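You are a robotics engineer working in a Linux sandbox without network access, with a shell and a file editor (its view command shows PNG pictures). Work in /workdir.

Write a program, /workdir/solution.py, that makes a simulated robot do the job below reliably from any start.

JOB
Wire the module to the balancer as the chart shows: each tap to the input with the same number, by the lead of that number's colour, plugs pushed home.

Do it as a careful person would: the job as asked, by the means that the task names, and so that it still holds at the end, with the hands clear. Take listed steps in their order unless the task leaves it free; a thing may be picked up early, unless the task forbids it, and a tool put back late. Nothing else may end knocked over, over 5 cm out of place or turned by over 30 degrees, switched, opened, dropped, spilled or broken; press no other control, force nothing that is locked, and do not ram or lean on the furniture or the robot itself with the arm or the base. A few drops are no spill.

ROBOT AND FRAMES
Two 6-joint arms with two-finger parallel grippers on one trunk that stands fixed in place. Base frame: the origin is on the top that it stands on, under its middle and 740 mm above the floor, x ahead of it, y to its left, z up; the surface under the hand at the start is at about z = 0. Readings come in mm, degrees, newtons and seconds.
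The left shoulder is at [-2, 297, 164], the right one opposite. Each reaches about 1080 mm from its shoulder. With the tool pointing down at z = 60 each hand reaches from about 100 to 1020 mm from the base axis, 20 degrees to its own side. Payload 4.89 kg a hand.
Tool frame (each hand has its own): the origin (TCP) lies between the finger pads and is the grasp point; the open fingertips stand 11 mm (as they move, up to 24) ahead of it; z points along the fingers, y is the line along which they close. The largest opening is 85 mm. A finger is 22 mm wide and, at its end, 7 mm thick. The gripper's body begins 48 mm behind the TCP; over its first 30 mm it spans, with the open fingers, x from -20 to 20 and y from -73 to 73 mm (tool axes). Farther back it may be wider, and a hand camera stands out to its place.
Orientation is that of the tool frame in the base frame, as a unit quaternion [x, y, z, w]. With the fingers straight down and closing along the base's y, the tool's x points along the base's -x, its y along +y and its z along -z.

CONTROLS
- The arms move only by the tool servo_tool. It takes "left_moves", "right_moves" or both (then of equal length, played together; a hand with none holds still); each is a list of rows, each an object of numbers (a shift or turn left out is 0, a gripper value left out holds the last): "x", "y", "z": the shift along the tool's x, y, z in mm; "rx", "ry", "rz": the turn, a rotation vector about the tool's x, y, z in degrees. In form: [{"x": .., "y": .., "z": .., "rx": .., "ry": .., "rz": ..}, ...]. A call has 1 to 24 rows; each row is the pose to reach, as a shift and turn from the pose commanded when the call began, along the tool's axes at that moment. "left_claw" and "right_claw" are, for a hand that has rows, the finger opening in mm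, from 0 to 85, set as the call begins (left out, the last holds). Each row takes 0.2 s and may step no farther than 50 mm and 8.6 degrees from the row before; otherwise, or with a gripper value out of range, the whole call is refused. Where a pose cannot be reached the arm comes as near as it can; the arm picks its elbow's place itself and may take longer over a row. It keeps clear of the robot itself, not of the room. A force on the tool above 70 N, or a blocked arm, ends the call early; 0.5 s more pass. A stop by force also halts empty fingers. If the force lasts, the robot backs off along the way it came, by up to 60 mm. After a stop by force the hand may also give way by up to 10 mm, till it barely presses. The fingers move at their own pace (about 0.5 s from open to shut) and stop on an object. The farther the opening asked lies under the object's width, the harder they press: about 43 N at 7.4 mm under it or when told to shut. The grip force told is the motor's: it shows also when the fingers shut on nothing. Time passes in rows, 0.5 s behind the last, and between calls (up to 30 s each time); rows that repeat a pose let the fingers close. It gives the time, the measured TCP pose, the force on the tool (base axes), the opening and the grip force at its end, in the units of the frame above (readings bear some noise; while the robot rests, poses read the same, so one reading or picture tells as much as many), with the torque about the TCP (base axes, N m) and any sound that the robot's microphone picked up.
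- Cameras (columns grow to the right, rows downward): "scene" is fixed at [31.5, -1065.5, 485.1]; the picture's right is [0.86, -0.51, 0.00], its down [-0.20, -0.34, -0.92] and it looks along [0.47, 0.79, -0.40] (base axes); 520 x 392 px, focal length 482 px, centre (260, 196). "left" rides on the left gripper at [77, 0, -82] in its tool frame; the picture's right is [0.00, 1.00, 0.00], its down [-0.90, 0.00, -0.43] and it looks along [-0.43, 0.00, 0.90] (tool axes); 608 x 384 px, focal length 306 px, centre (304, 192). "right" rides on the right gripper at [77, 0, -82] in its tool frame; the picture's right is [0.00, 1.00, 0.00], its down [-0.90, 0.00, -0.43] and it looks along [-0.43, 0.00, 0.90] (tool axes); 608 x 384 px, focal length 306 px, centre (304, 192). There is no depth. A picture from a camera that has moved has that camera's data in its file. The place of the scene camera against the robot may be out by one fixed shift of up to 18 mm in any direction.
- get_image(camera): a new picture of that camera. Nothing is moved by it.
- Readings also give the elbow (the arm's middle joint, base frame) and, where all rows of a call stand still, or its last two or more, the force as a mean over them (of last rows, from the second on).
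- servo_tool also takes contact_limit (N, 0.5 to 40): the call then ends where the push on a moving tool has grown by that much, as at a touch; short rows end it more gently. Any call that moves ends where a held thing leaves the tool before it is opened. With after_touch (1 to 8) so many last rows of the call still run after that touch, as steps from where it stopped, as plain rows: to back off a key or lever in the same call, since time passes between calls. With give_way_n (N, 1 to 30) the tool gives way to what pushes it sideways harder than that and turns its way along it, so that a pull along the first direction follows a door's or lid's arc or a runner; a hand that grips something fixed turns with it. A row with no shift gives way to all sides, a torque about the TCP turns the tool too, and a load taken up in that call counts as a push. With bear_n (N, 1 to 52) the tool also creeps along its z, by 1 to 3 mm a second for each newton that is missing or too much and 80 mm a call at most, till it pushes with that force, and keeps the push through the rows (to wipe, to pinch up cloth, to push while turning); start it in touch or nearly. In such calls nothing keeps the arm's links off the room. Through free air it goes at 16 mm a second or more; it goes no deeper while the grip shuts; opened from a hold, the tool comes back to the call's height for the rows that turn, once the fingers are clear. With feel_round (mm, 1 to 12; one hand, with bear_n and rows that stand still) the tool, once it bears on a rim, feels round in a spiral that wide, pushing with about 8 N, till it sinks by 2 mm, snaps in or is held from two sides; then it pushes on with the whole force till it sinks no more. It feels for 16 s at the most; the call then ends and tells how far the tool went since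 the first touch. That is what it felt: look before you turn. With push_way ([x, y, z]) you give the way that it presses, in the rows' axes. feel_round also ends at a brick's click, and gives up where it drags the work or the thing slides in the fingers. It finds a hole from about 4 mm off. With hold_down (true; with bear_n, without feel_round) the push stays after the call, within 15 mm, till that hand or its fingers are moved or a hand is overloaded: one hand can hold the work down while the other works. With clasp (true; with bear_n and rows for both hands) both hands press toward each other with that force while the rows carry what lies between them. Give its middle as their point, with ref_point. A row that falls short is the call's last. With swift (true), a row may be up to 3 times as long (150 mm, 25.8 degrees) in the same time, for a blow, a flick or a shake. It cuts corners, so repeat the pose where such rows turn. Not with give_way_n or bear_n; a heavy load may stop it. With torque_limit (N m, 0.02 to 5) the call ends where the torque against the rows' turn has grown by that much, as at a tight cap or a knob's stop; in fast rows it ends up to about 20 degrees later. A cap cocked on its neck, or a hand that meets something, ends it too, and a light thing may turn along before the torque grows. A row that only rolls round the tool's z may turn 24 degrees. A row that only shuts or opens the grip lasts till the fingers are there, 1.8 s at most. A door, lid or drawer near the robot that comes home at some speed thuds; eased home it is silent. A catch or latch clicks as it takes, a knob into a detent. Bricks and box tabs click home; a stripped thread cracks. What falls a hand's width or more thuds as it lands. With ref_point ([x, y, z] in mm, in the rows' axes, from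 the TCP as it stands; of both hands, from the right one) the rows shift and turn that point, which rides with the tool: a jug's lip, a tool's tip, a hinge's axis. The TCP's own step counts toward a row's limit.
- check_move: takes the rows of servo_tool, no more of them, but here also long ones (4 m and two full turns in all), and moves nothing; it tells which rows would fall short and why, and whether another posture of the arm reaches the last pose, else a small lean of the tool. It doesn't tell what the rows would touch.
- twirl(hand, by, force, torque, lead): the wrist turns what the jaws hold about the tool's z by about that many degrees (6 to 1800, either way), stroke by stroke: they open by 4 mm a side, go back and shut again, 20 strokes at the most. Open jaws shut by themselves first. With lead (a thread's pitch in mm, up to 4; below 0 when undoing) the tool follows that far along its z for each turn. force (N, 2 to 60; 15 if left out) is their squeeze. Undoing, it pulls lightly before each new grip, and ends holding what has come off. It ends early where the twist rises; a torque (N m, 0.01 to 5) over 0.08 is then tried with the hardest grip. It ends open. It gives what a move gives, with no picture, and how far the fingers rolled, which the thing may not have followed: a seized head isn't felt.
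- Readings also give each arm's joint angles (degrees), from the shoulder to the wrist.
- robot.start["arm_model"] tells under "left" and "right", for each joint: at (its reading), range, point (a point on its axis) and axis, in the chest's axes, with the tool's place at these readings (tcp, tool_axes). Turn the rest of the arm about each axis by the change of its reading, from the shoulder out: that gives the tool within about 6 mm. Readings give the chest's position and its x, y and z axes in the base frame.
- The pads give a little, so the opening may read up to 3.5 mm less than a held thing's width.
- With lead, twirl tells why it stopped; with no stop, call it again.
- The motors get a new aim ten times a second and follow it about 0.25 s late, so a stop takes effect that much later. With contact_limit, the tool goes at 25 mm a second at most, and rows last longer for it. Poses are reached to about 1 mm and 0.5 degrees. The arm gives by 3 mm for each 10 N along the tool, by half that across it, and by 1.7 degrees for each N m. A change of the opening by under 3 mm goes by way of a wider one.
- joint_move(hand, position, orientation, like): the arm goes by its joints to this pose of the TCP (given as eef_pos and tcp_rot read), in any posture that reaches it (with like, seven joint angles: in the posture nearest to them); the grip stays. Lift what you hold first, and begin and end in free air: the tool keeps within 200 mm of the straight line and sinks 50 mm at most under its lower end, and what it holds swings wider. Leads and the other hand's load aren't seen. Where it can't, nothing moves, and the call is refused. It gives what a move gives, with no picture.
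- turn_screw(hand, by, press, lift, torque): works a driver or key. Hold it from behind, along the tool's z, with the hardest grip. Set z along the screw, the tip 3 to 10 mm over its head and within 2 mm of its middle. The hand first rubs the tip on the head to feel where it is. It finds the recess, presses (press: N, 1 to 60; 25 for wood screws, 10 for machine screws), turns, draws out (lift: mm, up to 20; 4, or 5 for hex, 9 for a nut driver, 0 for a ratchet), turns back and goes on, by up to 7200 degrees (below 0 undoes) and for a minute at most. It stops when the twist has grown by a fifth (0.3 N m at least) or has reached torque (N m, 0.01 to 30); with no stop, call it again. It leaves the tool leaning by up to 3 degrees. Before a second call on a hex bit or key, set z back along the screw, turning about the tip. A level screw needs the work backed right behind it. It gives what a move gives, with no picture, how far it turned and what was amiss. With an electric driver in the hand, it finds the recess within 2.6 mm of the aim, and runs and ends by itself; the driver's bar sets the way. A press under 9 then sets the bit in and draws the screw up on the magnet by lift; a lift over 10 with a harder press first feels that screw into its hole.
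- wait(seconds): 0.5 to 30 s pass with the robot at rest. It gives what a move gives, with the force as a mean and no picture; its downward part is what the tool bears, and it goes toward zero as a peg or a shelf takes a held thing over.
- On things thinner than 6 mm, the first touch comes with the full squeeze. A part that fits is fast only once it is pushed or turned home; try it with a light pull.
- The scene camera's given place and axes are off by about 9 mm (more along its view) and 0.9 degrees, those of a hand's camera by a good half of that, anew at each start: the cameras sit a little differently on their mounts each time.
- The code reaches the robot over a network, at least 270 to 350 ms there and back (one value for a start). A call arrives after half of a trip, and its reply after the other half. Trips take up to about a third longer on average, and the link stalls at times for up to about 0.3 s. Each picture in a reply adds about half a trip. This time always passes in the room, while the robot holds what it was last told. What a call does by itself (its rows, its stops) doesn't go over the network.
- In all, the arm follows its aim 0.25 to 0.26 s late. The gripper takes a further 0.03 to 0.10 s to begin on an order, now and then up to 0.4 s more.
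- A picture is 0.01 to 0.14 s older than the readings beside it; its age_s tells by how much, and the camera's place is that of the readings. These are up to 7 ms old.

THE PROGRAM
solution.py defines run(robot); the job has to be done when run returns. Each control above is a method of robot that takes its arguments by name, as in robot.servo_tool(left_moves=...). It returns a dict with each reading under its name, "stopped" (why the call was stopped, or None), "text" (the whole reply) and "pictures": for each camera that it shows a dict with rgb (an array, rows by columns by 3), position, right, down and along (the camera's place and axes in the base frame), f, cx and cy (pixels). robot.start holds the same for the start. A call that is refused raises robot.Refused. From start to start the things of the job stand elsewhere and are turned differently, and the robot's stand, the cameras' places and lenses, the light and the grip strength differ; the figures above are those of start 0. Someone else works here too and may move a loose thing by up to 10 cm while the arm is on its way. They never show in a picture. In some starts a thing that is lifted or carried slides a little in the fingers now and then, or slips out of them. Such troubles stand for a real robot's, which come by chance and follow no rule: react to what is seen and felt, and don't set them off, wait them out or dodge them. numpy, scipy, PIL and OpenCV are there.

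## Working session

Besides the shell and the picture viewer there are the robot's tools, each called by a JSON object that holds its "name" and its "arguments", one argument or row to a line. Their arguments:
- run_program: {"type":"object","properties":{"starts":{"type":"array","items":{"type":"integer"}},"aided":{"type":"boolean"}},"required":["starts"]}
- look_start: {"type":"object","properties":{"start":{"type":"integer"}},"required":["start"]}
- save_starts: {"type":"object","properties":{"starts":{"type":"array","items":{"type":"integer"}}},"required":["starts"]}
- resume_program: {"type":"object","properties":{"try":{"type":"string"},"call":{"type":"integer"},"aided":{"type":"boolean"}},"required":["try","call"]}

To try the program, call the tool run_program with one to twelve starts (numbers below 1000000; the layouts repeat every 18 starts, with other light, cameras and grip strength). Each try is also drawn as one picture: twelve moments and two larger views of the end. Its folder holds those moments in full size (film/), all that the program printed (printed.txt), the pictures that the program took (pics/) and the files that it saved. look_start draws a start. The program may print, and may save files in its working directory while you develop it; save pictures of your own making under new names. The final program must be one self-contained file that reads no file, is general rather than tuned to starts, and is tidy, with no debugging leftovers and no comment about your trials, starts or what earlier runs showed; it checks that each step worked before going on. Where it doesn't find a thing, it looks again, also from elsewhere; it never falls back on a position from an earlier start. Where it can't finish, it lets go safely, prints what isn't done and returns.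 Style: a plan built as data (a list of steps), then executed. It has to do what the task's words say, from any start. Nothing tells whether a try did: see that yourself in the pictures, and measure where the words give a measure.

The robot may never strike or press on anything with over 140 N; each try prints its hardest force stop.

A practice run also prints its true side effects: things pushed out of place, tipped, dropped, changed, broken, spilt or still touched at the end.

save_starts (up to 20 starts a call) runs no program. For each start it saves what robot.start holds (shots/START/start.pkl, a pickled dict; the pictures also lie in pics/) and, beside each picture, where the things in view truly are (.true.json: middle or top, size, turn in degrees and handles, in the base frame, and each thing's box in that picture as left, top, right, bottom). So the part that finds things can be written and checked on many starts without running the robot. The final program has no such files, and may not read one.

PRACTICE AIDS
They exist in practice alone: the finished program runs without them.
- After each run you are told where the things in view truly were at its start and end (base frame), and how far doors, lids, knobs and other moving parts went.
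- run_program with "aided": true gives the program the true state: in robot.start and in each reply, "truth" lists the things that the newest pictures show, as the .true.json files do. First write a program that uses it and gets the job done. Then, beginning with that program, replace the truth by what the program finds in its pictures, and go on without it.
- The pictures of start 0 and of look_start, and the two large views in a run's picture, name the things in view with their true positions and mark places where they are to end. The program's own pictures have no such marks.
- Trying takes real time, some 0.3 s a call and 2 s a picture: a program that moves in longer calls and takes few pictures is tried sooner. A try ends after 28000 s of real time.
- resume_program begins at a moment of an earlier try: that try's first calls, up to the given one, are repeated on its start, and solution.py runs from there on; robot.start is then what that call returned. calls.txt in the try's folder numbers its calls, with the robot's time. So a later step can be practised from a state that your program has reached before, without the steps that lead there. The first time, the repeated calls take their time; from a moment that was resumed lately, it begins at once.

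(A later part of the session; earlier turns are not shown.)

```bash
cd /workdir && wc -l src/*.py && ls
```

```text
   267 src/p1_body.py
   260 src/p2_rig.py
   174 src/p3_view.py
   107 src/p4_paint.py
   301 src/p5_bench.py
   176 src/p6_plug.py
   147 src/p7_grasp.py
   308 src/p8_hands.py
   252 src/p9_job.py
  1992 total
ba0.py
ba1.py
build.py
calib0.pkl
cur
cv.py
dv.py
e1.py
e2.py
e3.py
e4.py
ed.py
exp_base.py
fake.py
fits.pkl
hooks.py
hv.py
kin0.py
layouts.pkl
lg.py
lib.py
mont.py
pics
rect.py
runs
shots
solution.py
src
src_v1
src_v2
start0
t1.py
t10.py
t11.py
t12.py
t13.py
t2.py
t20.py
t21.py
t22.py
t23.py
t24.py
t3.py
t4.py
t4b.py
t5.py
t6.py
t7.py
t8.py
t9.py
v
vs.py
```

```bash
cd /workdir && cat src/p8*.py
```

```text
# ---------------------------------------------------------------- handling

PUSH_LIMIT, HOVER, RELEASE, WELCOME = 22.0, 48.0, 20.5, 30.0


class Handler:
    """Takes, passes, carries and seats one plug at a time."""

    def __init__(self, rig, bench):
        self.rig, self.bench = rig, bench
        self.hand = self.kind = self.colour = self.grip = None

    def plug(self):
        return self.rig.at[self.hand] @ self.grip

    def hang(self):
        """How much lead there is between the fingers and the plug."""
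        return distance(self.grip[:3, 3], UP * TIP) if self.kind == "lead" else 0.0

    def seating(self, hand, grip, socket):
        """The yaw at which this hand can seat a plug that it holds like this, and the cost; None if there is none."""
        for yaw, cost in ((0, 0), (-12, 1), (12, 1), (180, 6), (168, 7), (192, 7)):
            tool = self.bench.seated(socket, yaw) @ inverse(grip)
            if self.rig.gap(hand, [tool, shifted(tool, UP * (HOVER + PIN_LENGTH))], RELEASE, 1).min() > 0:
                return yaw, cost
        return None

    def shut(self, hand, kind):
        low, high = WIDTHS[kind]
        return low < self.rig.claw(hand, 0) < high

    def holds(self):
        low, high = WIDTHS[self.kind]
        return max(low - 0.5, 0.5) < self.rig.opening[self.hand] < high + 1

    def check_hold(self):
        if not self.holds():
            raise Trouble(f"the plug slipped in the {self.hand} hand")

    def approach(self, hand, goal, slack):
        """Move in along the fingers, gently.  False if something was in the way."""
        rig = self.rig
        if rig.settle(hand, backed(goal, 16), 0.8, 7):
            for _ in range(2):
                short = (goal[:3, 3] - rig.at[hand][:3, 3]) @ goal[:3, 2]
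                if short < 0.6 or not rig.line(hand, backed(rig.aim[hand], -short), 3.5, contact_limit=6):
                    break
        return distance(rig.at[hand][:3, 3], goal[:3, 3]) < slack

    def withdraw(self, hand, opening, by=55):
        self.rig.claw(hand, opening)
        self.rig.line(hand, backed(self.rig.aim[hand], by), 25)

    def take(self, grasp, T, colour, anchor):
        """Pick the plug up; anchor is where the other end of its lead is held fast, if it is."""
        rig, hand = self.rig, grasp.hand
        rig.park(OTHER[hand], [grasp.T, backed(grasp.T, 48)])
        rig.travel(hand, backed(grasp.T, 48), grasp.opening)
        if not self.approach(hand, grasp.T, 3.5 if grasp.kind == "pin" else 6):
            self.withdraw(hand, grasp.opening)
            raise Trouble("the fingers met something on the way in")
        tool = rig.at[hand]
        if not self.shut(hand, grasp.kind):
            width = rig.opening[hand]
            self.withdraw(hand, max(grasp.opening, width + 5))
            raise Trouble(f"the fingers shut to {width} mm")
        self.hand, self.kind, self.colour = hand, grasp.kind, colour
        self.grip = self.centred(inverse(tool) @ T, grasp.kind)
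        rig.loads[hand] = Load(np.clip(self.hang(), 25, 60), anchor, LEASH - 0.5 * self.hang())
        out = -T[:3, 2] if T[2, 2] < -0.9 and self.kind == "top" else UP
        risen = rig.line(hand, shifted(rig.aim[hand], 32 * out), 8, contact_limit=PUSH_LIMIT)
        self.check_hold()
        if not risen and rig.stopped:
            raise Trouble("the plug does not come up")

    @staticmethod
    def centred(grip, kind):
        """The grip once the pads have squared the plug up between them."""
        if kind not in PINCHED:
            return grip
        middle = PINCHED[kind].mean(axis=0)
        x = np.cross([0, np.sign(grip[1, 1]), 0], grip[:3, 2]) if kind == "top" else grip[:3, 0]
        axes = frame(grip[:3, 2] * [1, 0, 1], x)
        return pose(carry(grip, middle) * [1, 0, 1] - axes @ middle, axes)

    def carry_to(self, goal):
        self.rig.travel(self.hand, goal)
        self.check_hold()

    def measure(self, views):
        """Find anew how the plug sits in the fingers."""
        grip, quality = fit_held(views, self.colour, self.rig.at[self.hand], self.grip, self.kind)
        if quality < 0.2 and self.kind == "pin":
            raise Trouble("the plug is not seen in the hand")
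        if quality > 0.1:
            self.grip = grip

    def tow(self, stuck, side):
        """Walk the held plug outward, so that the lead drags its other plug from where it is stuck into the open."""
        x, y = self.bench.rows["balancer"][:2]
        places = np.mgrid[-100:451:50, 250:701:50, 110:111].reshape(3, -1).T * [1, side, 1] + [x, y, 0]
        dragged = places + unit(stuck - places) * np.minimum(np.linalg.norm(stuck - places, axis=1), LEASH)[:, None]
        order = np.argsort(np.linalg.norm(dragged - [x + 95, y + side * 280, 0], axis=1))
        for place, yaw in itertools.product(places[order[:40]], (0, -45, 45)):
            with contextlib.suppress(NoWay):
                return self.carry_to(pose(place, turn(UP, yaw) @ self.rig.aim[self.hand][:3, :3]))

    def receiving_grips(self, hand, socket):
        """The grips from behind (tool in the plug's frame) with which this hand can seat the plug, with their costs."""
        ways = [(grip, self.seating(hand, inverse(grip), socket)) for grip in top_grips()]
        return [(grip, way[1] + 2.0 * (grip[0, 0] > 0)) for grip, way in ways if way is not None]

    @staticmethod
    def fitting(grips, giver, tool, T, spare):
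        """Those of the receiving grips that leave the two hands this much room while the giver holds the plug at T."""
        giving = posture(giver, tool, 22)
        return [(grip, cost) for grip, cost in grips if hands_gap(giving, posture(OTHER[giver], T @ grip, WELCOME))[0] > spare]

    def meetings(self, socket):
        """Poses of the plug in the air at which the other hand can take it over, the best first."""
        rig, giver, taker = self.rig, self.hand, OTHER[self.hand]
        target, here, anchor = self.bench.seated(socket)[:3, 3], self.plug()[:3, 3], rig.loads[giver].anchor
        x, y = self.bench.rows["balancer"][:2]
        upright = frame(UP, self.grip[2, :3]).T
        axes = np.array([frame(turn(UP, 90 * SIDE[giver] + heading) @ turn([0, 1, 0], slope) @ [1, 0, 0], -UP) @ upright
                         for heading in range(-60, 61, 20) for slope in (35, 45, 55)])
        places = np.mgrid[20:171:75, -300:301:60, 140:231:45].reshape(3, -1).T + [x, y, 0]
        cost = np.linalg.norm(places - here, axis=1) + np.linalg.norm(places - target, axis=1) + 0.6 * places[:, 2]
        cost += 2 * np.maximum((places[:, 1] - target[1]) * np.sign(target[1] - here[1]), 0)
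        usable = np.min([space.gap(places) for space in rig.loose], axis=0) > 55
        if anchor is not None:
            usable &= np.linalg.norm(places - anchor, axis=1) < LEASH - 45
        found, grips = [], self.fitting(self.receiving_grips(taker, socket), giver, rig.at[giver], self.plug(), 0)
        for k in [k for k in np.argsort(cost) if usable[k] and grips]:
            poses = np.array([pose(places[k], turned) for turned in axes])
            tools = poses @ inverse(self.grip)
            giving, leaving = posture(giver, tools, 22), rig.gap(giver, tools @ pose([0, 0, -70]), 22)
            gaps = np.minimum(rig.gap(giver, tools, 22, 15), leaving)
            swing = np.abs(giving.joints[:, 5] - rig.standing(giver).joints[0, 5])
            for grip, extra in grips:
                room = np.min([gaps] + [rig.gap(taker, poses @ backed(grip, by), WELCOME, 15, giving) for by in (0, 75)], axis=0)
                costs = cost[k] + 40 * extra + 0.2 * swing + 100 * np.abs(poses[:, 2, 2] + 0.707) - 8 * np.minimum(room, 12)
                found += [(costs[n], poses[n], grip) for n in np.argsort(costs) if room[n] > 0][:1]
            if len(found) >= 12:
                break
        return [option[1:] for option in sorted(found, key=lambda option: option[0])]

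    def hand_over(self, socket):
        """Pass the plug, held by its pin, to the other hand, which takes it from behind."""
        tried = []
        for _ in range(6):
            for meeting, grip in self.meetings(socket):
                if all(distance(meeting[:3, 3], place) > 1 for place in tried):
                    tried.append(meeting[:3, 3])
                    with contextlib.suppress(NoWay):
                        self.carry_to(meeting @ inverse(self.grip))
                        return self.receive(socket, grip)
                    break
        raise Trouble("the plug could not be handed over")

    def receive(self, socket, grip):
        rig, bench, giver, taker = self.rig, self.bench, self.hand, OTHER[self.hand]
        views = [bench.look(giver)]
        for _ in range(3):
            standby = backed(self.plug() @ grip, 70)
            rig.travel(taker, standby, WELCOME)
            views.append(bench.look(taker))
            self.measure(views)
            grips = [(cost + 0.05 * angle_between(self.plug() @ way, standby), way)
                     for way, cost in self.receiving_grips(taker, socket)
                     if rig.gap(taker, [self.plug() @ backed(way, by) for by in (0, 35, 70)], WELCOME, 5, rig.standing(giver)).min() > -3]
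            if not grips:
                raise NoWay("the other hand cannot reach the plug")
            grip = min(grips, key=lambda option: option[0])[1]
            if angle_between(self.plug() @ grip, standby) < 20:
                break
        T = self.plug()
        rig.line(taker, backed(T @ grip, 40), 20)
        reached, tool = self.approach(taker, T @ grip, 5), rig.at[taker]
        if not (reached and self.shut(taker, "top")):
            self.withdraw(taker, WELCOME, 70)
            self.check_hold()
            raise NoWay("the other hand did not get hold of the plug")
        self.hand, self.kind, self.grip = taker, "top", self.centred(inverse(tool) @ T, "top")
        rig.loads[taker] = rig.loads.pop(giver)
        self.withdraw(giver, 22, 70)
        self.check_hold()

    def inspect(self, socket):
        """Measure the grip, with the hand's own camera and from the side.  Gives the row of sockets as seen, or None."""
        bench, T = self.bench, self.plug()
        views = [bench.look(self.hand)]
        with contextlib.suppress(Trouble):
            views.append(bench.near_look(OTHER[self.hand], carry(T, [0, 0, 25]),
                                         lambda ways: 80 * np.minimum(np.abs(ways @ T[:3, 1]), 0.78), 200.0))
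        rows = [bench.row_seen(view, socket.box) for view in views]
        row = next((row for row in rows if row is not None), None)
        for view, own in zip(views, rows):
            if own is not None:
                view.move(bench.seated(socket, 0, row)[:3, 3] - bench.seated(socket, 0, own)[:3, 3])
        self.measure(views)
        if socket.box == "module" and not bench.follow_module(views):
            bench.find_module_again()
        return row

    def insert(self, socket):
        """Carry the plug, held from behind, to its socket and push it home."""
        rig, bench, hand = self.rig, self.bench, self.hand
        for _ in range(4):
            way = self.seating(hand, self.grip, socket)
            if way is None:
                raise Trouble(f"the {hand} hand cannot reach the socket")
            tool = bench.seated(socket, way[0]) @ inverse(self.grip)
            rig.park(OTHER[hand], [tool, shifted(tool, UP * 80)])
            self.carry_to(shifted(tool, UP * (HOVER + PIN_LENGTH)))
            home = bench.seated(socket, way[0], self.inspect(socket))
            if distance(home[:2, 3], self.plug()[:2, 3]) > 25:
                continue
            snaps, pops = rig.times_heard("snap"), rig.times_heard("pop")
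            if self.push_in(home):
                self.let_go(RELEASE)
                if rig.times_heard("snap") > snaps and rig.times_heard("pop") == pops or self.press(socket):
                    return
                raise Trouble("the plug did not stay in its socket")
            rig.line(hand, shifted(rig.aim[hand], UP * (home[2, 3] + HOVER + PIN_LENGTH - self.plug()[2, 3])), 10)
            self.check_hold()
        raise Trouble("the plug does not go in")

    def push_in(self, home):
        """Lower the pin into the socket and push.  True if it is in, at least far enough to stand by itself."""
        rig, hand = self.rig, self.hand

        def short():
            return self.plug()[2, 3] - home[2, 3]

        tool = home @ inverse(self.grip)
        if rig.gap(hand, tool, RELEASE, -9, rig.standing(OTHER[hand]))[0] < 0:
            rig.park(OTHER[hand], [tool])
        if not rig.settle(hand, shifted(tool, UP * (PIN_LENGTH + 3.5)), 0.55, CARRY_LIMIT):
            return False
        rig.line(hand, shifted(rig.aim[hand], UP * -11), 2, contact_limit=6)
        if short() > PIN_LENGTH - 4:
            rig.line(hand, shifted(rig.aim[hand], UP * 2))
            rig.play({hand: [rig.aim[hand]] * 2}, bear_n=16, feel_round=4, push_way=list(-rig.aim[hand][2, :3]))
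        if 1 < short() < PIN_LENGTH - 4:
            rig.line(hand, shifted(rig.aim[hand], UP * -(short() + 9)), 3, contact_limit=PUSH_LIMIT)
        self.check_hold()
        return short() < 9

    def press(self, socket):
        """Push on the back of the plug in this socket with shut fingers.  True if there is one and it is home."""
        rig, home = self.rig, self.bench.seated(socket)
        for hand, side in itertools.product(sorted(HANDS, key=lambda hand: hand != nearest_hand(home[:3, 3])), (-1, 1)):
            tool = reaching(carry(home, -UP * BODY[2]), -UP, side * home[:3, 0], 0)
            if rig.gap(hand, [tool, backed(tool, 40)], 0, 1).min() > 0:
                snaps = rig.times_heard("snap")
                rig.park(OTHER[hand], [tool, backed(tool, 40)])
                rig.travel(hand, backed(tool, 40), 0)
                rig.settle(hand, backed(tool, 18), 1.2, PUSH_LIMIT)
                for limit in (PUSH_LIMIT, 34):
                    rig.line(hand, backed(tool, -0.5 * limit), 3, contact_limit=limit)
                    height = rig.at[hand][2, 3] - tool[2, 3]
                    if height < 1.8:
                        break
                rig.line(hand, backed(tool, 50), 25)
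                return -3.5 < height < 5 or rig.times_heard("snap") > snaps
        raise Trouble("no hand can press the plug")

    def let_go(self, opening):
        hand, self.hand = self.hand, None
        del self.rig.loads[hand]
        self.withdraw(hand, opening)

    def put_down(self, place, toward):
        """Lay the held plug on the mat at this place, with its lead running toward that point if the arm allows."""
        rig, hand, hang = self.rig, self.hand, self.hang()
        axes = rig.aim[hand][:3, :3]
        if self.kind == "top":
            axes = turn(np.cross(UP, self.plug()[:3, 0]) @ axes[:, 1] * axes[:, 1], 35) @ axes
        points = np.vstack([finger_points(25)] + [carry(self.grip, OUTLINE)] * (self.kind != "lead"))
        height = 3 + 5 * (self.kind == "lead") - (points @ axes[2]).min()
        options = []
        for yaw in range(-150, 181, 30):
            turned = turn(UP, yaw) @ axes
            run = unit(turned @ (UP * TIP - self.grip[:3, 3] if hang else self.grip[:3, 0]) * [1, 1, 0])
            tool = pose((place - turned @ self.grip[:3, 3]) * [1, 1, 0] + UP * height, turned)
            above = shifted(tool, UP * max(70, hang + 20) - run * max(hang - 45, 0))
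            if rig.gap(hand, [tool, above], 25, 2).min() > 0:
                options.append((0.005 * abs(yaw) - run @ unit((toward - place) * [1, 1, 0]), tool, above))
        for _, tool, above in sorted(options, key=lambda option: option[0]):
            with contextlib.suppress(NoWay):
                rig.park(OTHER[hand], [tool, above])
                self.carry_to(above)
                rig.line(hand, tool, 5, contact_limit=6)
                return self.let_go(25)
        raise NoWay("there is no way to lay the plug down")

    def give_up(self):
        """Lower whatever is held till it rests on something, and let it go."""
        rig, hand = self.rig, self.hand
        if rig.opening[hand] > 0.5:
            way = [shifted(rig.aim[hand], UP * -by) for by in range(0, 300, 5)]
            way = list(itertools.takewhile(lambda T: rig.gap(hand, T, 25, 6, rig.standing(OTHER[hand]))[0] > 0, way))
            if way:
                rig.play({hand: way}, contact_limit=5)
        self.let_go(25)
```

```bash
cd /workdir && cat src/p9*.py
```

```text
# ---------------------------------------------------------------- the job

ORDER = (4, 3, 2, 1, 5, 6, 7, 8)
ROUNDS = 4
Step = namedtuple("Step", "title action arguments tries")
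Find = namedtuple("Find", "point socket anchor")


class Lead:
    """One lead: its sockets, its colour, and what has been tried on it."""

    def __init__(self, number, colour):
        self.sockets, self.colour = [Socket(box, number) for box in SOCKET_TOP], colour
        self.side = 1 if number < 4 else -1
        self.failures, self.places, self.stuck, self.hints = [], [], None, []

    def setbacks(self, point):
        """The tool poses that have failed on the plug at this point."""
        return [tool for place, tool in self.failures if distance(place, point) < 25]


class Job:
    def __init__(self, robot):
        self.rig = Rig(robot)
        self.bench = Bench(self.rig)
        self.handler = Handler(self.rig, self.bench)
        self.leads, self.views, self.checked = [], [], False

    def find_boxes(self):
        if not self.bench.tables:
            self.bench.find_boxes()

    def read_chart(self):
        if not self.bench.tables:
            raise Trouble("the boxes have not been found")
        if not self.leads:
            self.leads = [Lead(number, colour) for number, colour in enumerate(self.bench.read_chart())]

    def open_sockets(self, lead):
        return [socket for socket in lead.sockets if socket not in self.bench.plugged]

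    def place(self, socket):
        return self.bench.seated(socket)[:3, 3]

    def loose(self, point):
        return all(distance(point, self.place(socket)) > 18 for socket in self.bench.plugged)

    def standing(self, point, slack):
        """Whether a plug with its middle here stands in a hole or a socket."""
        holes = np.vstack([self.bench.holes()] + [self.bench.sockets(box) for box in SOCKET_TOP])
        return np.linalg.norm(holes + UP * BODY[2] - point, axis=1).min() < slack

    def surveys(self, lead):
        """Sets of pictures in which the lead's plugs may show: first its side of the bench, then farther afield."""
        bench, (x, y) = self.bench, self.bench.rows["balancer"][:2]
        for side, eyes in ((lead.side, [(70, 260, 0), (260, 260, 8)]), (lead.side, [(90, 60, 0), (250, 60, 5), (-20, 100, -12)]),
                           (lead.side, [(-10, 330, -15), (130, 470, 0), (300, 420, 15)]), (-lead.side, [(70, 260, 0), (260, 260, 8)])):
            poses = [looking(np.array([x + ahead, y + side * aside, 390]), lean) for ahead, aside, lean in eyes]
            for hand in HANDS[::side]:
                self.rig.park(OTHER[hand], poses)
                self.views = bench.try_looks(hand, poses)
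                if self.views:
                    yield self.views
                    break

    def candidates(self, lead, views):
        """Places where a loose plug of this lead seems to be, the one to take first at the front."""
        bench, sockets = self.bench, self.open_sockets(lead)
        points = lead.hints + bench.standing_spots(views, lead.colour)
        points += [spot for spot, _ in bench.spots(views, lead.colour)
                   if self.loose(spot) and all(distance(spot, point) > 35 for point in points)]
        if len(sockets) == 1:
            anchor = self.place(next(socket for socket in lead.sockets if socket not in sockets))
            return [Find(point, sockets[0], anchor) for point in points if distance(point, anchor) < LEASH + 70][:4]
        options = []
        for rank, point in enumerate(points[:4]):
            other = points[0 if rank else min(1, len(points) - 1)]
            anchor = other if other is not point and self.standing(other, 14) else None
            cramped = min(thing.gap(point) for thing in bench.things()[:2]) < 60
            cost = 400 * len(lead.setbacks(point)) + 1000 * (rank > 1) - 150 * self.standing(point, 14) - 200 * cramped
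            cost -= 300 * (rank < len(lead.hints))
            pulls = [max(distance(other, self.place(socket)) - 270, 0) * (1 if anchor is None else 5)
                     + 0.3 * abs(point[0] - self.place(socket)[0]) - 1000 * (distance(point, self.place(socket)) < 14)
                     for socket in sockets]
            options.append((cost + min(pulls), Find(point, sockets[np.argmin(pulls)], anchor)))
        return [find for _, find in sorted(options, key=lambda option: option[0])]

    def study(self, lead, point):
        """Look closely at a place.  Gives the pose of the lead's plug there and the pictures, or None."""
        bench, views, standing = self.bench, [], self.standing(point, 1)
        for count in range(1, 6):
            views.append(bench.close_look(point, views))
            if count > 1 and not standing:
                spots = [spot for spot, _ in bench.spots(views, lead.colour, 2)
                         if distance(spot[:2], point[:2]) < 60 and self.loose(spot)]
                if not spots and count > 2:
                    return None
                point = spots[0] if spots else point
            if count > 2:
                holes = np.vstack([bench.holes()] + [self.place(socket) - UP * BODY[2] for socket in self.open_sockets(lead)])
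                fit = fit_plug(views, lead.colour, point, bench.things(), holes)
                quality = fit.quality + 0.28 * (self.standing(fit.T[:3, 3], 4) and fit.T[2, 2] < -0.95)
                if quality < 0.4 or not self.loose(fit.T[:3, 3]):
                    return None
                if quality > 0.5 and (fit.lead > 0.025 or count == 5):
                    return fit.T, views
        return None

    def finds(self, lead):
        """Places worth a close look, survey after survey; a plug that is known to be stuck comes last."""
        seen, stuck = [], []
        for count, views in enumerate(self.surveys(lead)):
            if count == 0 and not self.bench.follow_module(views):
                self.bench.find_module_again()
            for find in self.candidates(lead, views):
                if all(distance(find.point, point) > 20 for point in seen):
                    seen.append(find.point)
                    if lead.stuck is not None and distance(find.point, lead.stuck) < 40:
                        stuck.append(find)
                    else:
                        yield find
        yield from stuck

    def locate(self, lead):
        """Find a loose plug of the lead.  Gives its pose, the close pictures of it, and what was found from afar."""
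        for find in self.finds(lead):
            with contextlib.suppress(Trouble):
                found = self.study(lead, find.point)
                if found is not None:
                    return *found, find
        self.call_for_tow(lead, np.mean([self.place(socket) for socket in lead.sockets], axis=0) * [1, 1, 0])
        raise Trouble("no loose plug of it was found")

    def call_for_tow(self, lead, point):
        """Have the lead's other plug taken next, out of its socket if need be, to drag this one into the open."""
        lead.stuck = point
        for socket in lead.sockets:
            if self.bench.plugged.pop(socket, None):
                lead.hints = [self.place(socket)]

    def choose(self, lead, T, views, find):
        """The best grasp, and whether the plug can go to the socket from it without being laid down."""
        handler, setbacks, best = self.handler, lead.setbacks(T[:3, 3]), (-np.inf, None, False)
        in_reach = find.anchor is None or distance(find.anchor, self.place(find.socket) + UP * 70) < LEASH
        takers = {hand: handler.receiving_grips(OTHER[hand], find.socket) for hand in HANDS}
        for reach in (60, 120):
            for grasp in rank_grasps(self.rig, T, *clutter(views, T, lead.colour, reach), reach > 60):
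                if grasp.merit <= best[0]:
                    break
                way = handler.seating(grasp.hand, inverse(grasp.T) @ T, find.socket) if grasp.kind == "top" else None
                passable = grasp.kind == "pin" and handler.fitting(takers[grasp.hand], grasp.hand, grasp.T, T, 2)
                direct = in_reach and bool(way or passable)
                cost = (way[1] if way else 0) + (3 * len(setbacks) if direct else 9 * (grasp.kind in PINCHED))
                cost += 3 * sum(distance(grasp.T[:3, 3], tool[:3, 3]) < 10 and angle_between(grasp.T, tool) < 20 for tool in setbacks)
                best = max(best, (grasp.merit - cost, grasp, direct), key=lambda option: option[0])
            if best[0] > -9:
                break
        return best[1:]

    def connect(self, lead):
        """Take a loose plug of the lead and seat it or, if it lies badly, lay it down in a better place."""
        handler = self.handler
        T, views, find = self.locate(lead)
        point, lead.hints, self.checked = T[:3, 3], [], False
        grasp, direct = self.choose(lead, T, views, find)
        if grasp is None or len(lead.setbacks(point)) % 4 == 3:
            lead.failures.append((point, T))
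            self.call_for_tow(lead, point)
            raise Trouble("its plug cannot be taken where it lies")
        towing = lead.stuck is not None and distance(lead.stuck, point) > 40 and len(self.open_sockets(lead)) == 2
        try:
            handler.take(grasp, T, lead.colour, None if towing else find.anchor)
            if towing:
                handler.tow(lead.stuck, lead.side)
            lead.stuck = None
            if not direct:
                return self.lay_down(lead, point)
            if grasp.kind == "pin":
                handler.hand_over(find.socket)
            handler.insert(find.socket)
            self.bench.plugged[find.socket] = lead.colour
        except Trouble:
            lead.failures.append((point, grasp.T))
            if handler.hand is not None and handler.holds():
                with contextlib.suppress(Trouble):
                    self.lay_down(lead, point)
            raise

    def lay_down(self, lead, origin):
        handler = self.handler
        load = self.rig.loads[handler.hand]
        for place in self.bench.free_places(self.views, lead.colour, origin, load, handler.hand, lead.places + [origin]):
            with contextlib.suppress(NoWay):
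                handler.put_down(place, origin if load.anchor is None else load.anchor)
                lead.places.append(place)
                lead.hints = [place + UP * 4]
                return
        raise Trouble("there is no place to lay the plug down")

    def wire(self, number):
        if not self.leads:
            raise Trouble("the chart has not been read")
        lead = self.leads[number - 1]
        for _ in range(6):
            if self.open_sockets(lead):
                self.connect(lead)
        if self.open_sockets(lead):
            raise Trouble("its plug does not come to lie well")

    def check(self):
        """Press on every seated plug; one that is not there any more counts as loose again."""
        if self.bench.plugged and not self.checked:
            self.bench.find_module_again()
            missing = [socket for socket in sorted(self.bench.plugged) if not self.handler.press(socket)]
            for socket in missing:
                del self.bench.plugged[socket]
            self.checked = True

    def retire(self):
        for hand in HANDS:
            self.rig.travel(hand, PARKING[hand][0], 85)

    def undone(self):
        if not self.leads:
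            return ["all of the wiring"]
        return [f"{lead.colour} lead to the {socket.box}" for lead in self.leads for socket in self.open_sockets(lead)]

    def execute(self, step):
        for _ in range(step.tries):
            try:
                return step.action(self, *step.arguments)
            except Trouble as trouble:
                print(f"{step.title}: {trouble}")
                if self.handler.hand is not None:
                    with contextlib.suppress(Trouble):
                        self.handler.give_up()


def run(robot):
    plan = [Step("find the boxes", Job.find_boxes, (), 2), Step("read the chart", Job.read_chart, (), 2)]
    plan += [Step(f"wire lead {number}", Job.wire, (number,), 7) for number in ORDER]
    plan += [Step("press every plug home", Job.check, (), 2), Step("clear the hands", Job.retire, (), 3)]
    job = Job(robot)
    for _ in range(ROUNDS):
        for step in plan:
            job.execute(step)
        if not job.undone():
            print("All eight leads are wired.")
            return
    print("Not done:", ", ".join(job.undone()))
```

```bash
cd /workdir && cat src/p1*.py
```

```text
"""Wire the module to the balancer: eight leads, sixteen right-angle banana plugs.

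A plug that stands is taken from above.  A plug that lies is taken by its pin and passed
in the air to the other hand, which then holds it pin-down.  A plug that cannot be taken
either way is first moved to a free place.  Lengths are in mm, poses are 4 x 4 matrices.
"""
import contextlib
import functools
import itertools
from collections import namedtuple

import cv2
import numpy as np
from scipy import ndimage
from scipy.optimize import least_squares, linear_sum_assignment
from scipy.spatial.transform import Rotation

HANDS = ("left", "right")
OTHER = {"left": "right", "right": "left"}
SIDE = {"left": 1.0, "right": -1.0}
UP = np.array([0.0, 0.0, 1.0])
DOWN = np.diag([-1.0, 1.0, -1.0])


class Trouble(Exception):
    """A step did not work out; the caller looks again and tries another way."""


class NoWay(Trouble):
    """A hand has no clear way to where it is wanted."""


# ---------------------------------------------------------------- poses

def pose(position=(0, 0, 0), axes=np.eye(3)):
    T = np.eye(4)
    T[:3, :3], T[:3, 3] = axes, position
    return T


def turn(axis, degrees):
    return Rotation.from_rotvec(unit(axis) * degrees, degrees=True).as_matrix()


def unit(v):
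    v = np.asarray(v, float)
    return v / (np.linalg.norm(v, axis=-1, keepdims=True) + 1e-12)


def frame(z, x):
    """Axes with the given z, and x as near to the given one as it can be."""
    z = unit(z)
    x = unit(x - z * np.dot(x, z))
    return np.column_stack([x, np.cross(z, x), z])


def inverse(T):
    return pose(-T[:3, :3].T @ T[:3, 3], T[:3, :3].T)


def carry(T, points):
    return np.asarray(points) @ T[:3, :3].T + T[:3, 3]


def shifted(T, by):
    return pose(T[:3, 3] + by, T[:3, :3])


def backed(T, by):
    return shifted(T, -by * T[:3, 2])


def jiggled(poses, spread, random):
    """Each pose shifted and turned at random along its own axes; the spread is in mm and degrees."""
    steps = random.normal(size=(len(poses), 6)) * spread * random.uniform(0.2, 1.3, (len(poses), 1))
    change = np.tile(np.eye(4), (len(poses), 1, 1))
    change[:, :3, :3], change[:, :3, 3] = Rotation.from_rotvec(steps[:, 3:], degrees=True).as_matrix(), steps[:, :3]
    return poses @ change


def angle_between(A, B):
    return np.degrees(np.arccos(np.clip((np.sum(A[..., :3, :3] * B[..., :3, :3], axis=(-2, -1)) - 1) / 2, -1, 1)))


def distance(a, b):
    return float(np.linalg.norm(np.subtract(a, b)))


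def dots(a, b):
    return np.sum(a * b, axis=-1)


class Box:
    """A solid box: the pose of its middle, its size, and the paints that parts of it could be taken for."""

    def __init__(self, T, size, paints=()):
        self.T, self.half, self.paints = T, np.asarray(size, float) / 2, paints

    def gap(self, points):
        """Signed distance of the points from the box."""
        return box_gap(np.abs((points - self.T[:3, 3]) @ self.T[:3, :3]) - self.half)

    def corners(self):
        return carry(self.T, np.array(list(itertools.product((-1, 1), repeat=3))) * self.half)

    def hit(self, eye, rays, swell=0.0):
        """How many ray lengths from the eye each ray meets the box (infinite if never), and on which face."""
        start, rays = (eye - self.T[:3, 3]) @ self.T[:3, :3], rays @ self.T[:3, :3] + 1e-9
        middle, spread = -start / rays, (self.half + swell) / np.abs(rays)
        enter, leave = (middle - spread).max(axis=-1), (middle + spread).min(axis=-1)
        return np.where((enter < leave) & (enter > 0), enter, np.inf), (middle - spread).argmax(axis=-1)


def box_gap(beyond):
    """Signed distance from a box, given how far a point is beyond its faces along each axis."""
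    return np.linalg.norm(np.maximum(beyond, 0), axis=-1) + np.minimum(beyond.max(axis=-1), 0)


# ---------------------------------------------------------------- the robot's body

SHOULDER = np.array([60.0, -420.0, 164.0])
UPPER_ARM, FOREARM, WRIST_ASIDE, WRIST_OUT, TOOL_LENGTH = 425.0, 392.0, 134.0, 100.0, 242.0
JOINT_LOW = np.array([-165, -90, 12, -60, 14, -172])
JOINT_HIGH = np.array([165, 105, 158, 265, 166, 172])
LINK_RADII = np.array([80, 68, 64, 50, 48, 48, 48, 50, 62, 62, 44, 42, 42, 42, 44, 44, 44, 44, 44, 42, 42])
FOOT_BALLS = 2
JOINT_SWEEP = np.array([10.0, 10.0, 7.0, 5.0, 4.5, 2.0])


def solve_arm(hand, poses):
    """Joint angles, how far they are within the arm's limits, and the middles of balls that cover its links."""
    poses = np.asarray(poses).reshape(-1, 4, 4)
    mirror = np.array([1.0, -SIDE[hand], 1.0])
    x, z, p = (poses[:, :3, k] * mirror for k in (0, 2, 3))
    wrist = p - TOOL_LENGTH * z - SHOULDER
    radius = np.hypot(wrist[:, 0], wrist[:, 1])
    q1 = np.arctan2(wrist[:, 1], wrist[:, 0]) - np.arcsin(np.minimum(WRIST_ASIDE / radius, 1))
    out = np.column_stack([np.cos(q1), np.sin(q1), 0 * q1])
    aside = np.cross(UP, out)
    n = unit(np.cross(z, aside))
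    end = wrist - WRIST_OUT * n - WRIST_ASIDE * aside
    far, high = dots(end, out), end[:, 2]
    bend = (far ** 2 + high ** 2 - UPPER_ARM ** 2 - FOREARM ** 2) / (2 * UPPER_ARM * FOREARM)
    q3 = np.arccos(np.clip(bend, -1, 1))
    q2 = np.arctan2(far, high) - np.arctan2(FOREARM * np.sin(q3), UPPER_ARM + FOREARM * np.cos(q3))
    q4 = q2 + q3 + np.arctan2(n[:, 2], dots(n, out))
    q5 = np.arccos(np.clip(dots(z, aside), -1, 1))
    q6 = np.arctan2(dots(np.cross(-n, x), z), dots(-n, x))
    q = np.degrees(np.column_stack([q1, q2, q3, q4, q5, q6]))
    slack = np.minimum(radius - WRIST_ASIDE - 25, 10 * np.minimum(q - JOINT_LOW, JOINT_HIGH - q).min(axis=1))
    elbow = UPPER_ARM * (np.sin(q2)[:, None] * out + np.cos(q2)[:, None] * UP)
    balls = [0 * out - 110 * UP, 0 * out]
    balls += [138 * aside + t * elbow for t in np.linspace(0, 1, 7)]
    balls += [elbow + t * (end - elbow) for t in np.linspace(0, 1, 6)]
    balls += [end - 20 * aside, end + 70 * aside, wrist - 115 * n, wrist - 15 * z, wrist + 40 * z, wrist + 85 * z]
    return q, slack, (np.stack(balls, axis=1) + SHOULDER) * mirror


def place_tool(hand, joints):
    """The poses of the tool at these joint angles."""
    q1, q2, q3, q4, q5, q6 = np.radians(joints).T[..., None]
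    out = np.hstack([np.cos(q1), np.sin(q1), 0 * q1])
    aside = np.cross(UP, out)
    n = np.cos(q4 - q2 - q3) * out + np.sin(q4 - q2 - q3) * UP
    z = np.cos(q5) * aside + np.sin(q5) * np.cross(aside, n)
    x = -np.cos(q6) * n - np.sin(q6) * np.cross(z, n)
    end = sum(length * (np.sin(q) * out + np.cos(q) * UP) for length, q in ((UPPER_ARM, q2), (FOREARM, q2 + q3)))
    p = SHOULDER + end + WRIST_OUT * n + WRIST_ASIDE * aside + TOOL_LENGTH * z
    x, z, p = (v * [1, -SIDE[hand], 1] for v in (x, z, p))
    poses = np.tile(np.eye(4), (len(p), 1, 1))
    poses[:, :3] = np.stack([x, np.cross(z, x), z, p], axis=2)
    return poses


def fingertip(opening):
    """How far the fingertips stand ahead of the TCP."""
    return 23.8 - 57.0 + np.sqrt(57.0 ** 2 - max(opening / 2 - 5, 0) ** 2)


@functools.cache
def hand_balls(opening):
    """Balls that cover the hand, as rows of x, y, z, radius in the tool frame; the fingers come first."""
    h, tip = opening / 2, fingertip(opening)
    balls = []
    for s in (-1, 1):
        balls += [(x, s * (h + 3.2), tip - z, 3.2) for x in (-8, 0, 8) for z in (3.2, 12, 24)]
        balls += [(x, s * (h + 9), tip - z, 4.2) for x in (-4, 4) for z in (10, 22, 34)]
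    for s in (-1, 1):
        balls += [(x, s * (h + y), tip - z, 10) for x in (-5, 5) for y, z in ((8, 46), (23, 51))]
        balls += [(0, s * (h / 2 + 38), -50, 15), (0, s * (h / 4 + 52), -72, 15), (0, s * (h / 2 + 10), -52, 20)]
    balls += [(0, -22, -82, 24), (0, 22, -82, 24), (0, 0, -128, 42), (-42, 0, -94, 20), (-42, 0, -114, 20),
              (81, 0, -101, 23), (53, 0, -116, 10)]
    return np.array(balls, float)


FINGER_BALLS = 30
COARSE_BALLS = np.r_[0:FINGER_BALLS:4, FINGER_BALLS:len(hand_balls(0))]


def finger_blocks(opening):
    """Middles and sizes of the blocks that make up the finger on the tool's +y side."""
    h, tip = opening / 2, fingertip(opening)
    spans = np.array([[[-11, h, tip - 38], [11, h + 6.5, tip]], [[-8, h, tip - 42], [8, h + 13, tip - 6]],
                      [[-15, h, tip - 62], [15, h + 33, tip - 42]], [[-20, -20, -150], [20, 70, tip - 62]]])
    return zip(spans.mean(axis=1), spans[:, 1] - spans[:, 0])


def hand_gap(points, opening):
    """Distance of points (tool frame) from the fingers and their linkage."""
    folded = np.concatenate([np.abs(points[..., :2]), points[..., 2:]], axis=-1)
    return np.min([box_gap(np.abs(folded - middle) - size / 2) for middle, size in finger_blocks(opening)], axis=0)


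Posture = namedtuple("Posture", "joints slack links hand radii")


def posture(hand, poses, opening):
    poses = np.asarray(poses).reshape(-1, 4, 4)
    joints, slack, links = solve_arm(hand, poses)
    balls = hand_balls(round(opening))
    placed = balls[:, :3] @ poses[:, :3, :3].transpose(0, 2, 1) + poses[:, None, :3, 3]
    return Posture(joints, slack, links, placed, balls[:, 3])


def ball_gap(a, radii_a, b, radii_b):
    """For each pose, the least distance between two sets of balls."""
    squares = dots(a, a)[:, :, None] + dots(b, b)[:, None, :] - 2 * a @ b.transpose(0, 2, 1)
    return (np.sqrt(np.maximum(squares, 0)) - radii_a[:, None] - radii_b).min(axis=(1, 2))


MAST = np.array([[10, 0, 35, 70], [-50, 0, 90, 60]] + [[-80 - 22 * k, 0, 160 + 70 * k, 45] for k in range(10)], float)


def self_gap(a):
    """How far the hand and wrist are from their own arm and from the mast, beyond what they must keep."""
    ends = np.concatenate([a.hand[:, 3::6], a.hand[:, -7:], a.links[:, -6:]], axis=1)
    radii = np.concatenate([a.radii[3::6], a.radii[-7:], LINK_RADII[-6:]])
    own = ball_gap(ends, radii, a.links[:, :7], LINK_RADII[:7]) - 22
    forearm = ball_gap(a.hand[:, -7:], a.radii[-7:], a.links[:, 9:14], LINK_RADII[9:14]) - 12
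    body = np.concatenate([ends, a.links[:, FOOT_BALLS:-6]], axis=1)
    mast = ball_gap(body, np.concatenate([radii, LINK_RADII[FOOT_BALLS:-6]]), MAST[None, :, :3], MAST[:, 3]) - 15
    return np.minimum(np.minimum(own, forearm), mast)


def hands_gap(a, b):
    """How far two hands are from each other, beyond what they must keep; fingers may meet."""
    n = FINGER_BALLS
    return np.minimum(ball_gap(a.hand[:, n:], a.radii[n:], b.hand, b.radii),
                      ball_gap(a.hand[:, :n], a.radii[:n], b.hand[:, n:], b.radii[n:])) - 6


def arms_gap(a, b):
    """How far two arms are from each other, beyond what they must keep."""
    return np.min([hands_gap(a, b), ball_gap(a.links, LINK_RADII, b.links, LINK_RADII) - 30,
                   ball_gap(a.links, LINK_RADII, b.hand[:, COARSE_BALLS], b.radii[COARSE_BALLS]) - 25,
                   ball_gap(a.hand[:, COARSE_BALLS], a.radii[COARSE_BALLS], b.links, LINK_RADII) - 25], axis=0)


def room_gap(a, solids, margin):
    """How far an arm is from the bench and the solids, beyond the margin (links keep more)."""
    middles = np.concatenate([a.hand, a.links[:, FOOT_BALLS + 1:]], axis=1)
    radii = np.concatenate([a.radii, LINK_RADII[FOOT_BALLS + 1:] + 15])
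    radii = radii + np.reshape(margin, (-1, 1)) * (np.arange(len(radii)) < len(a.radii))
    gap = (middles[..., 2] - radii).min(axis=1)
    for solid in solids:
        gap = np.minimum(gap, (solid.gap(middles) - radii).min(axis=1))
    return gap
```

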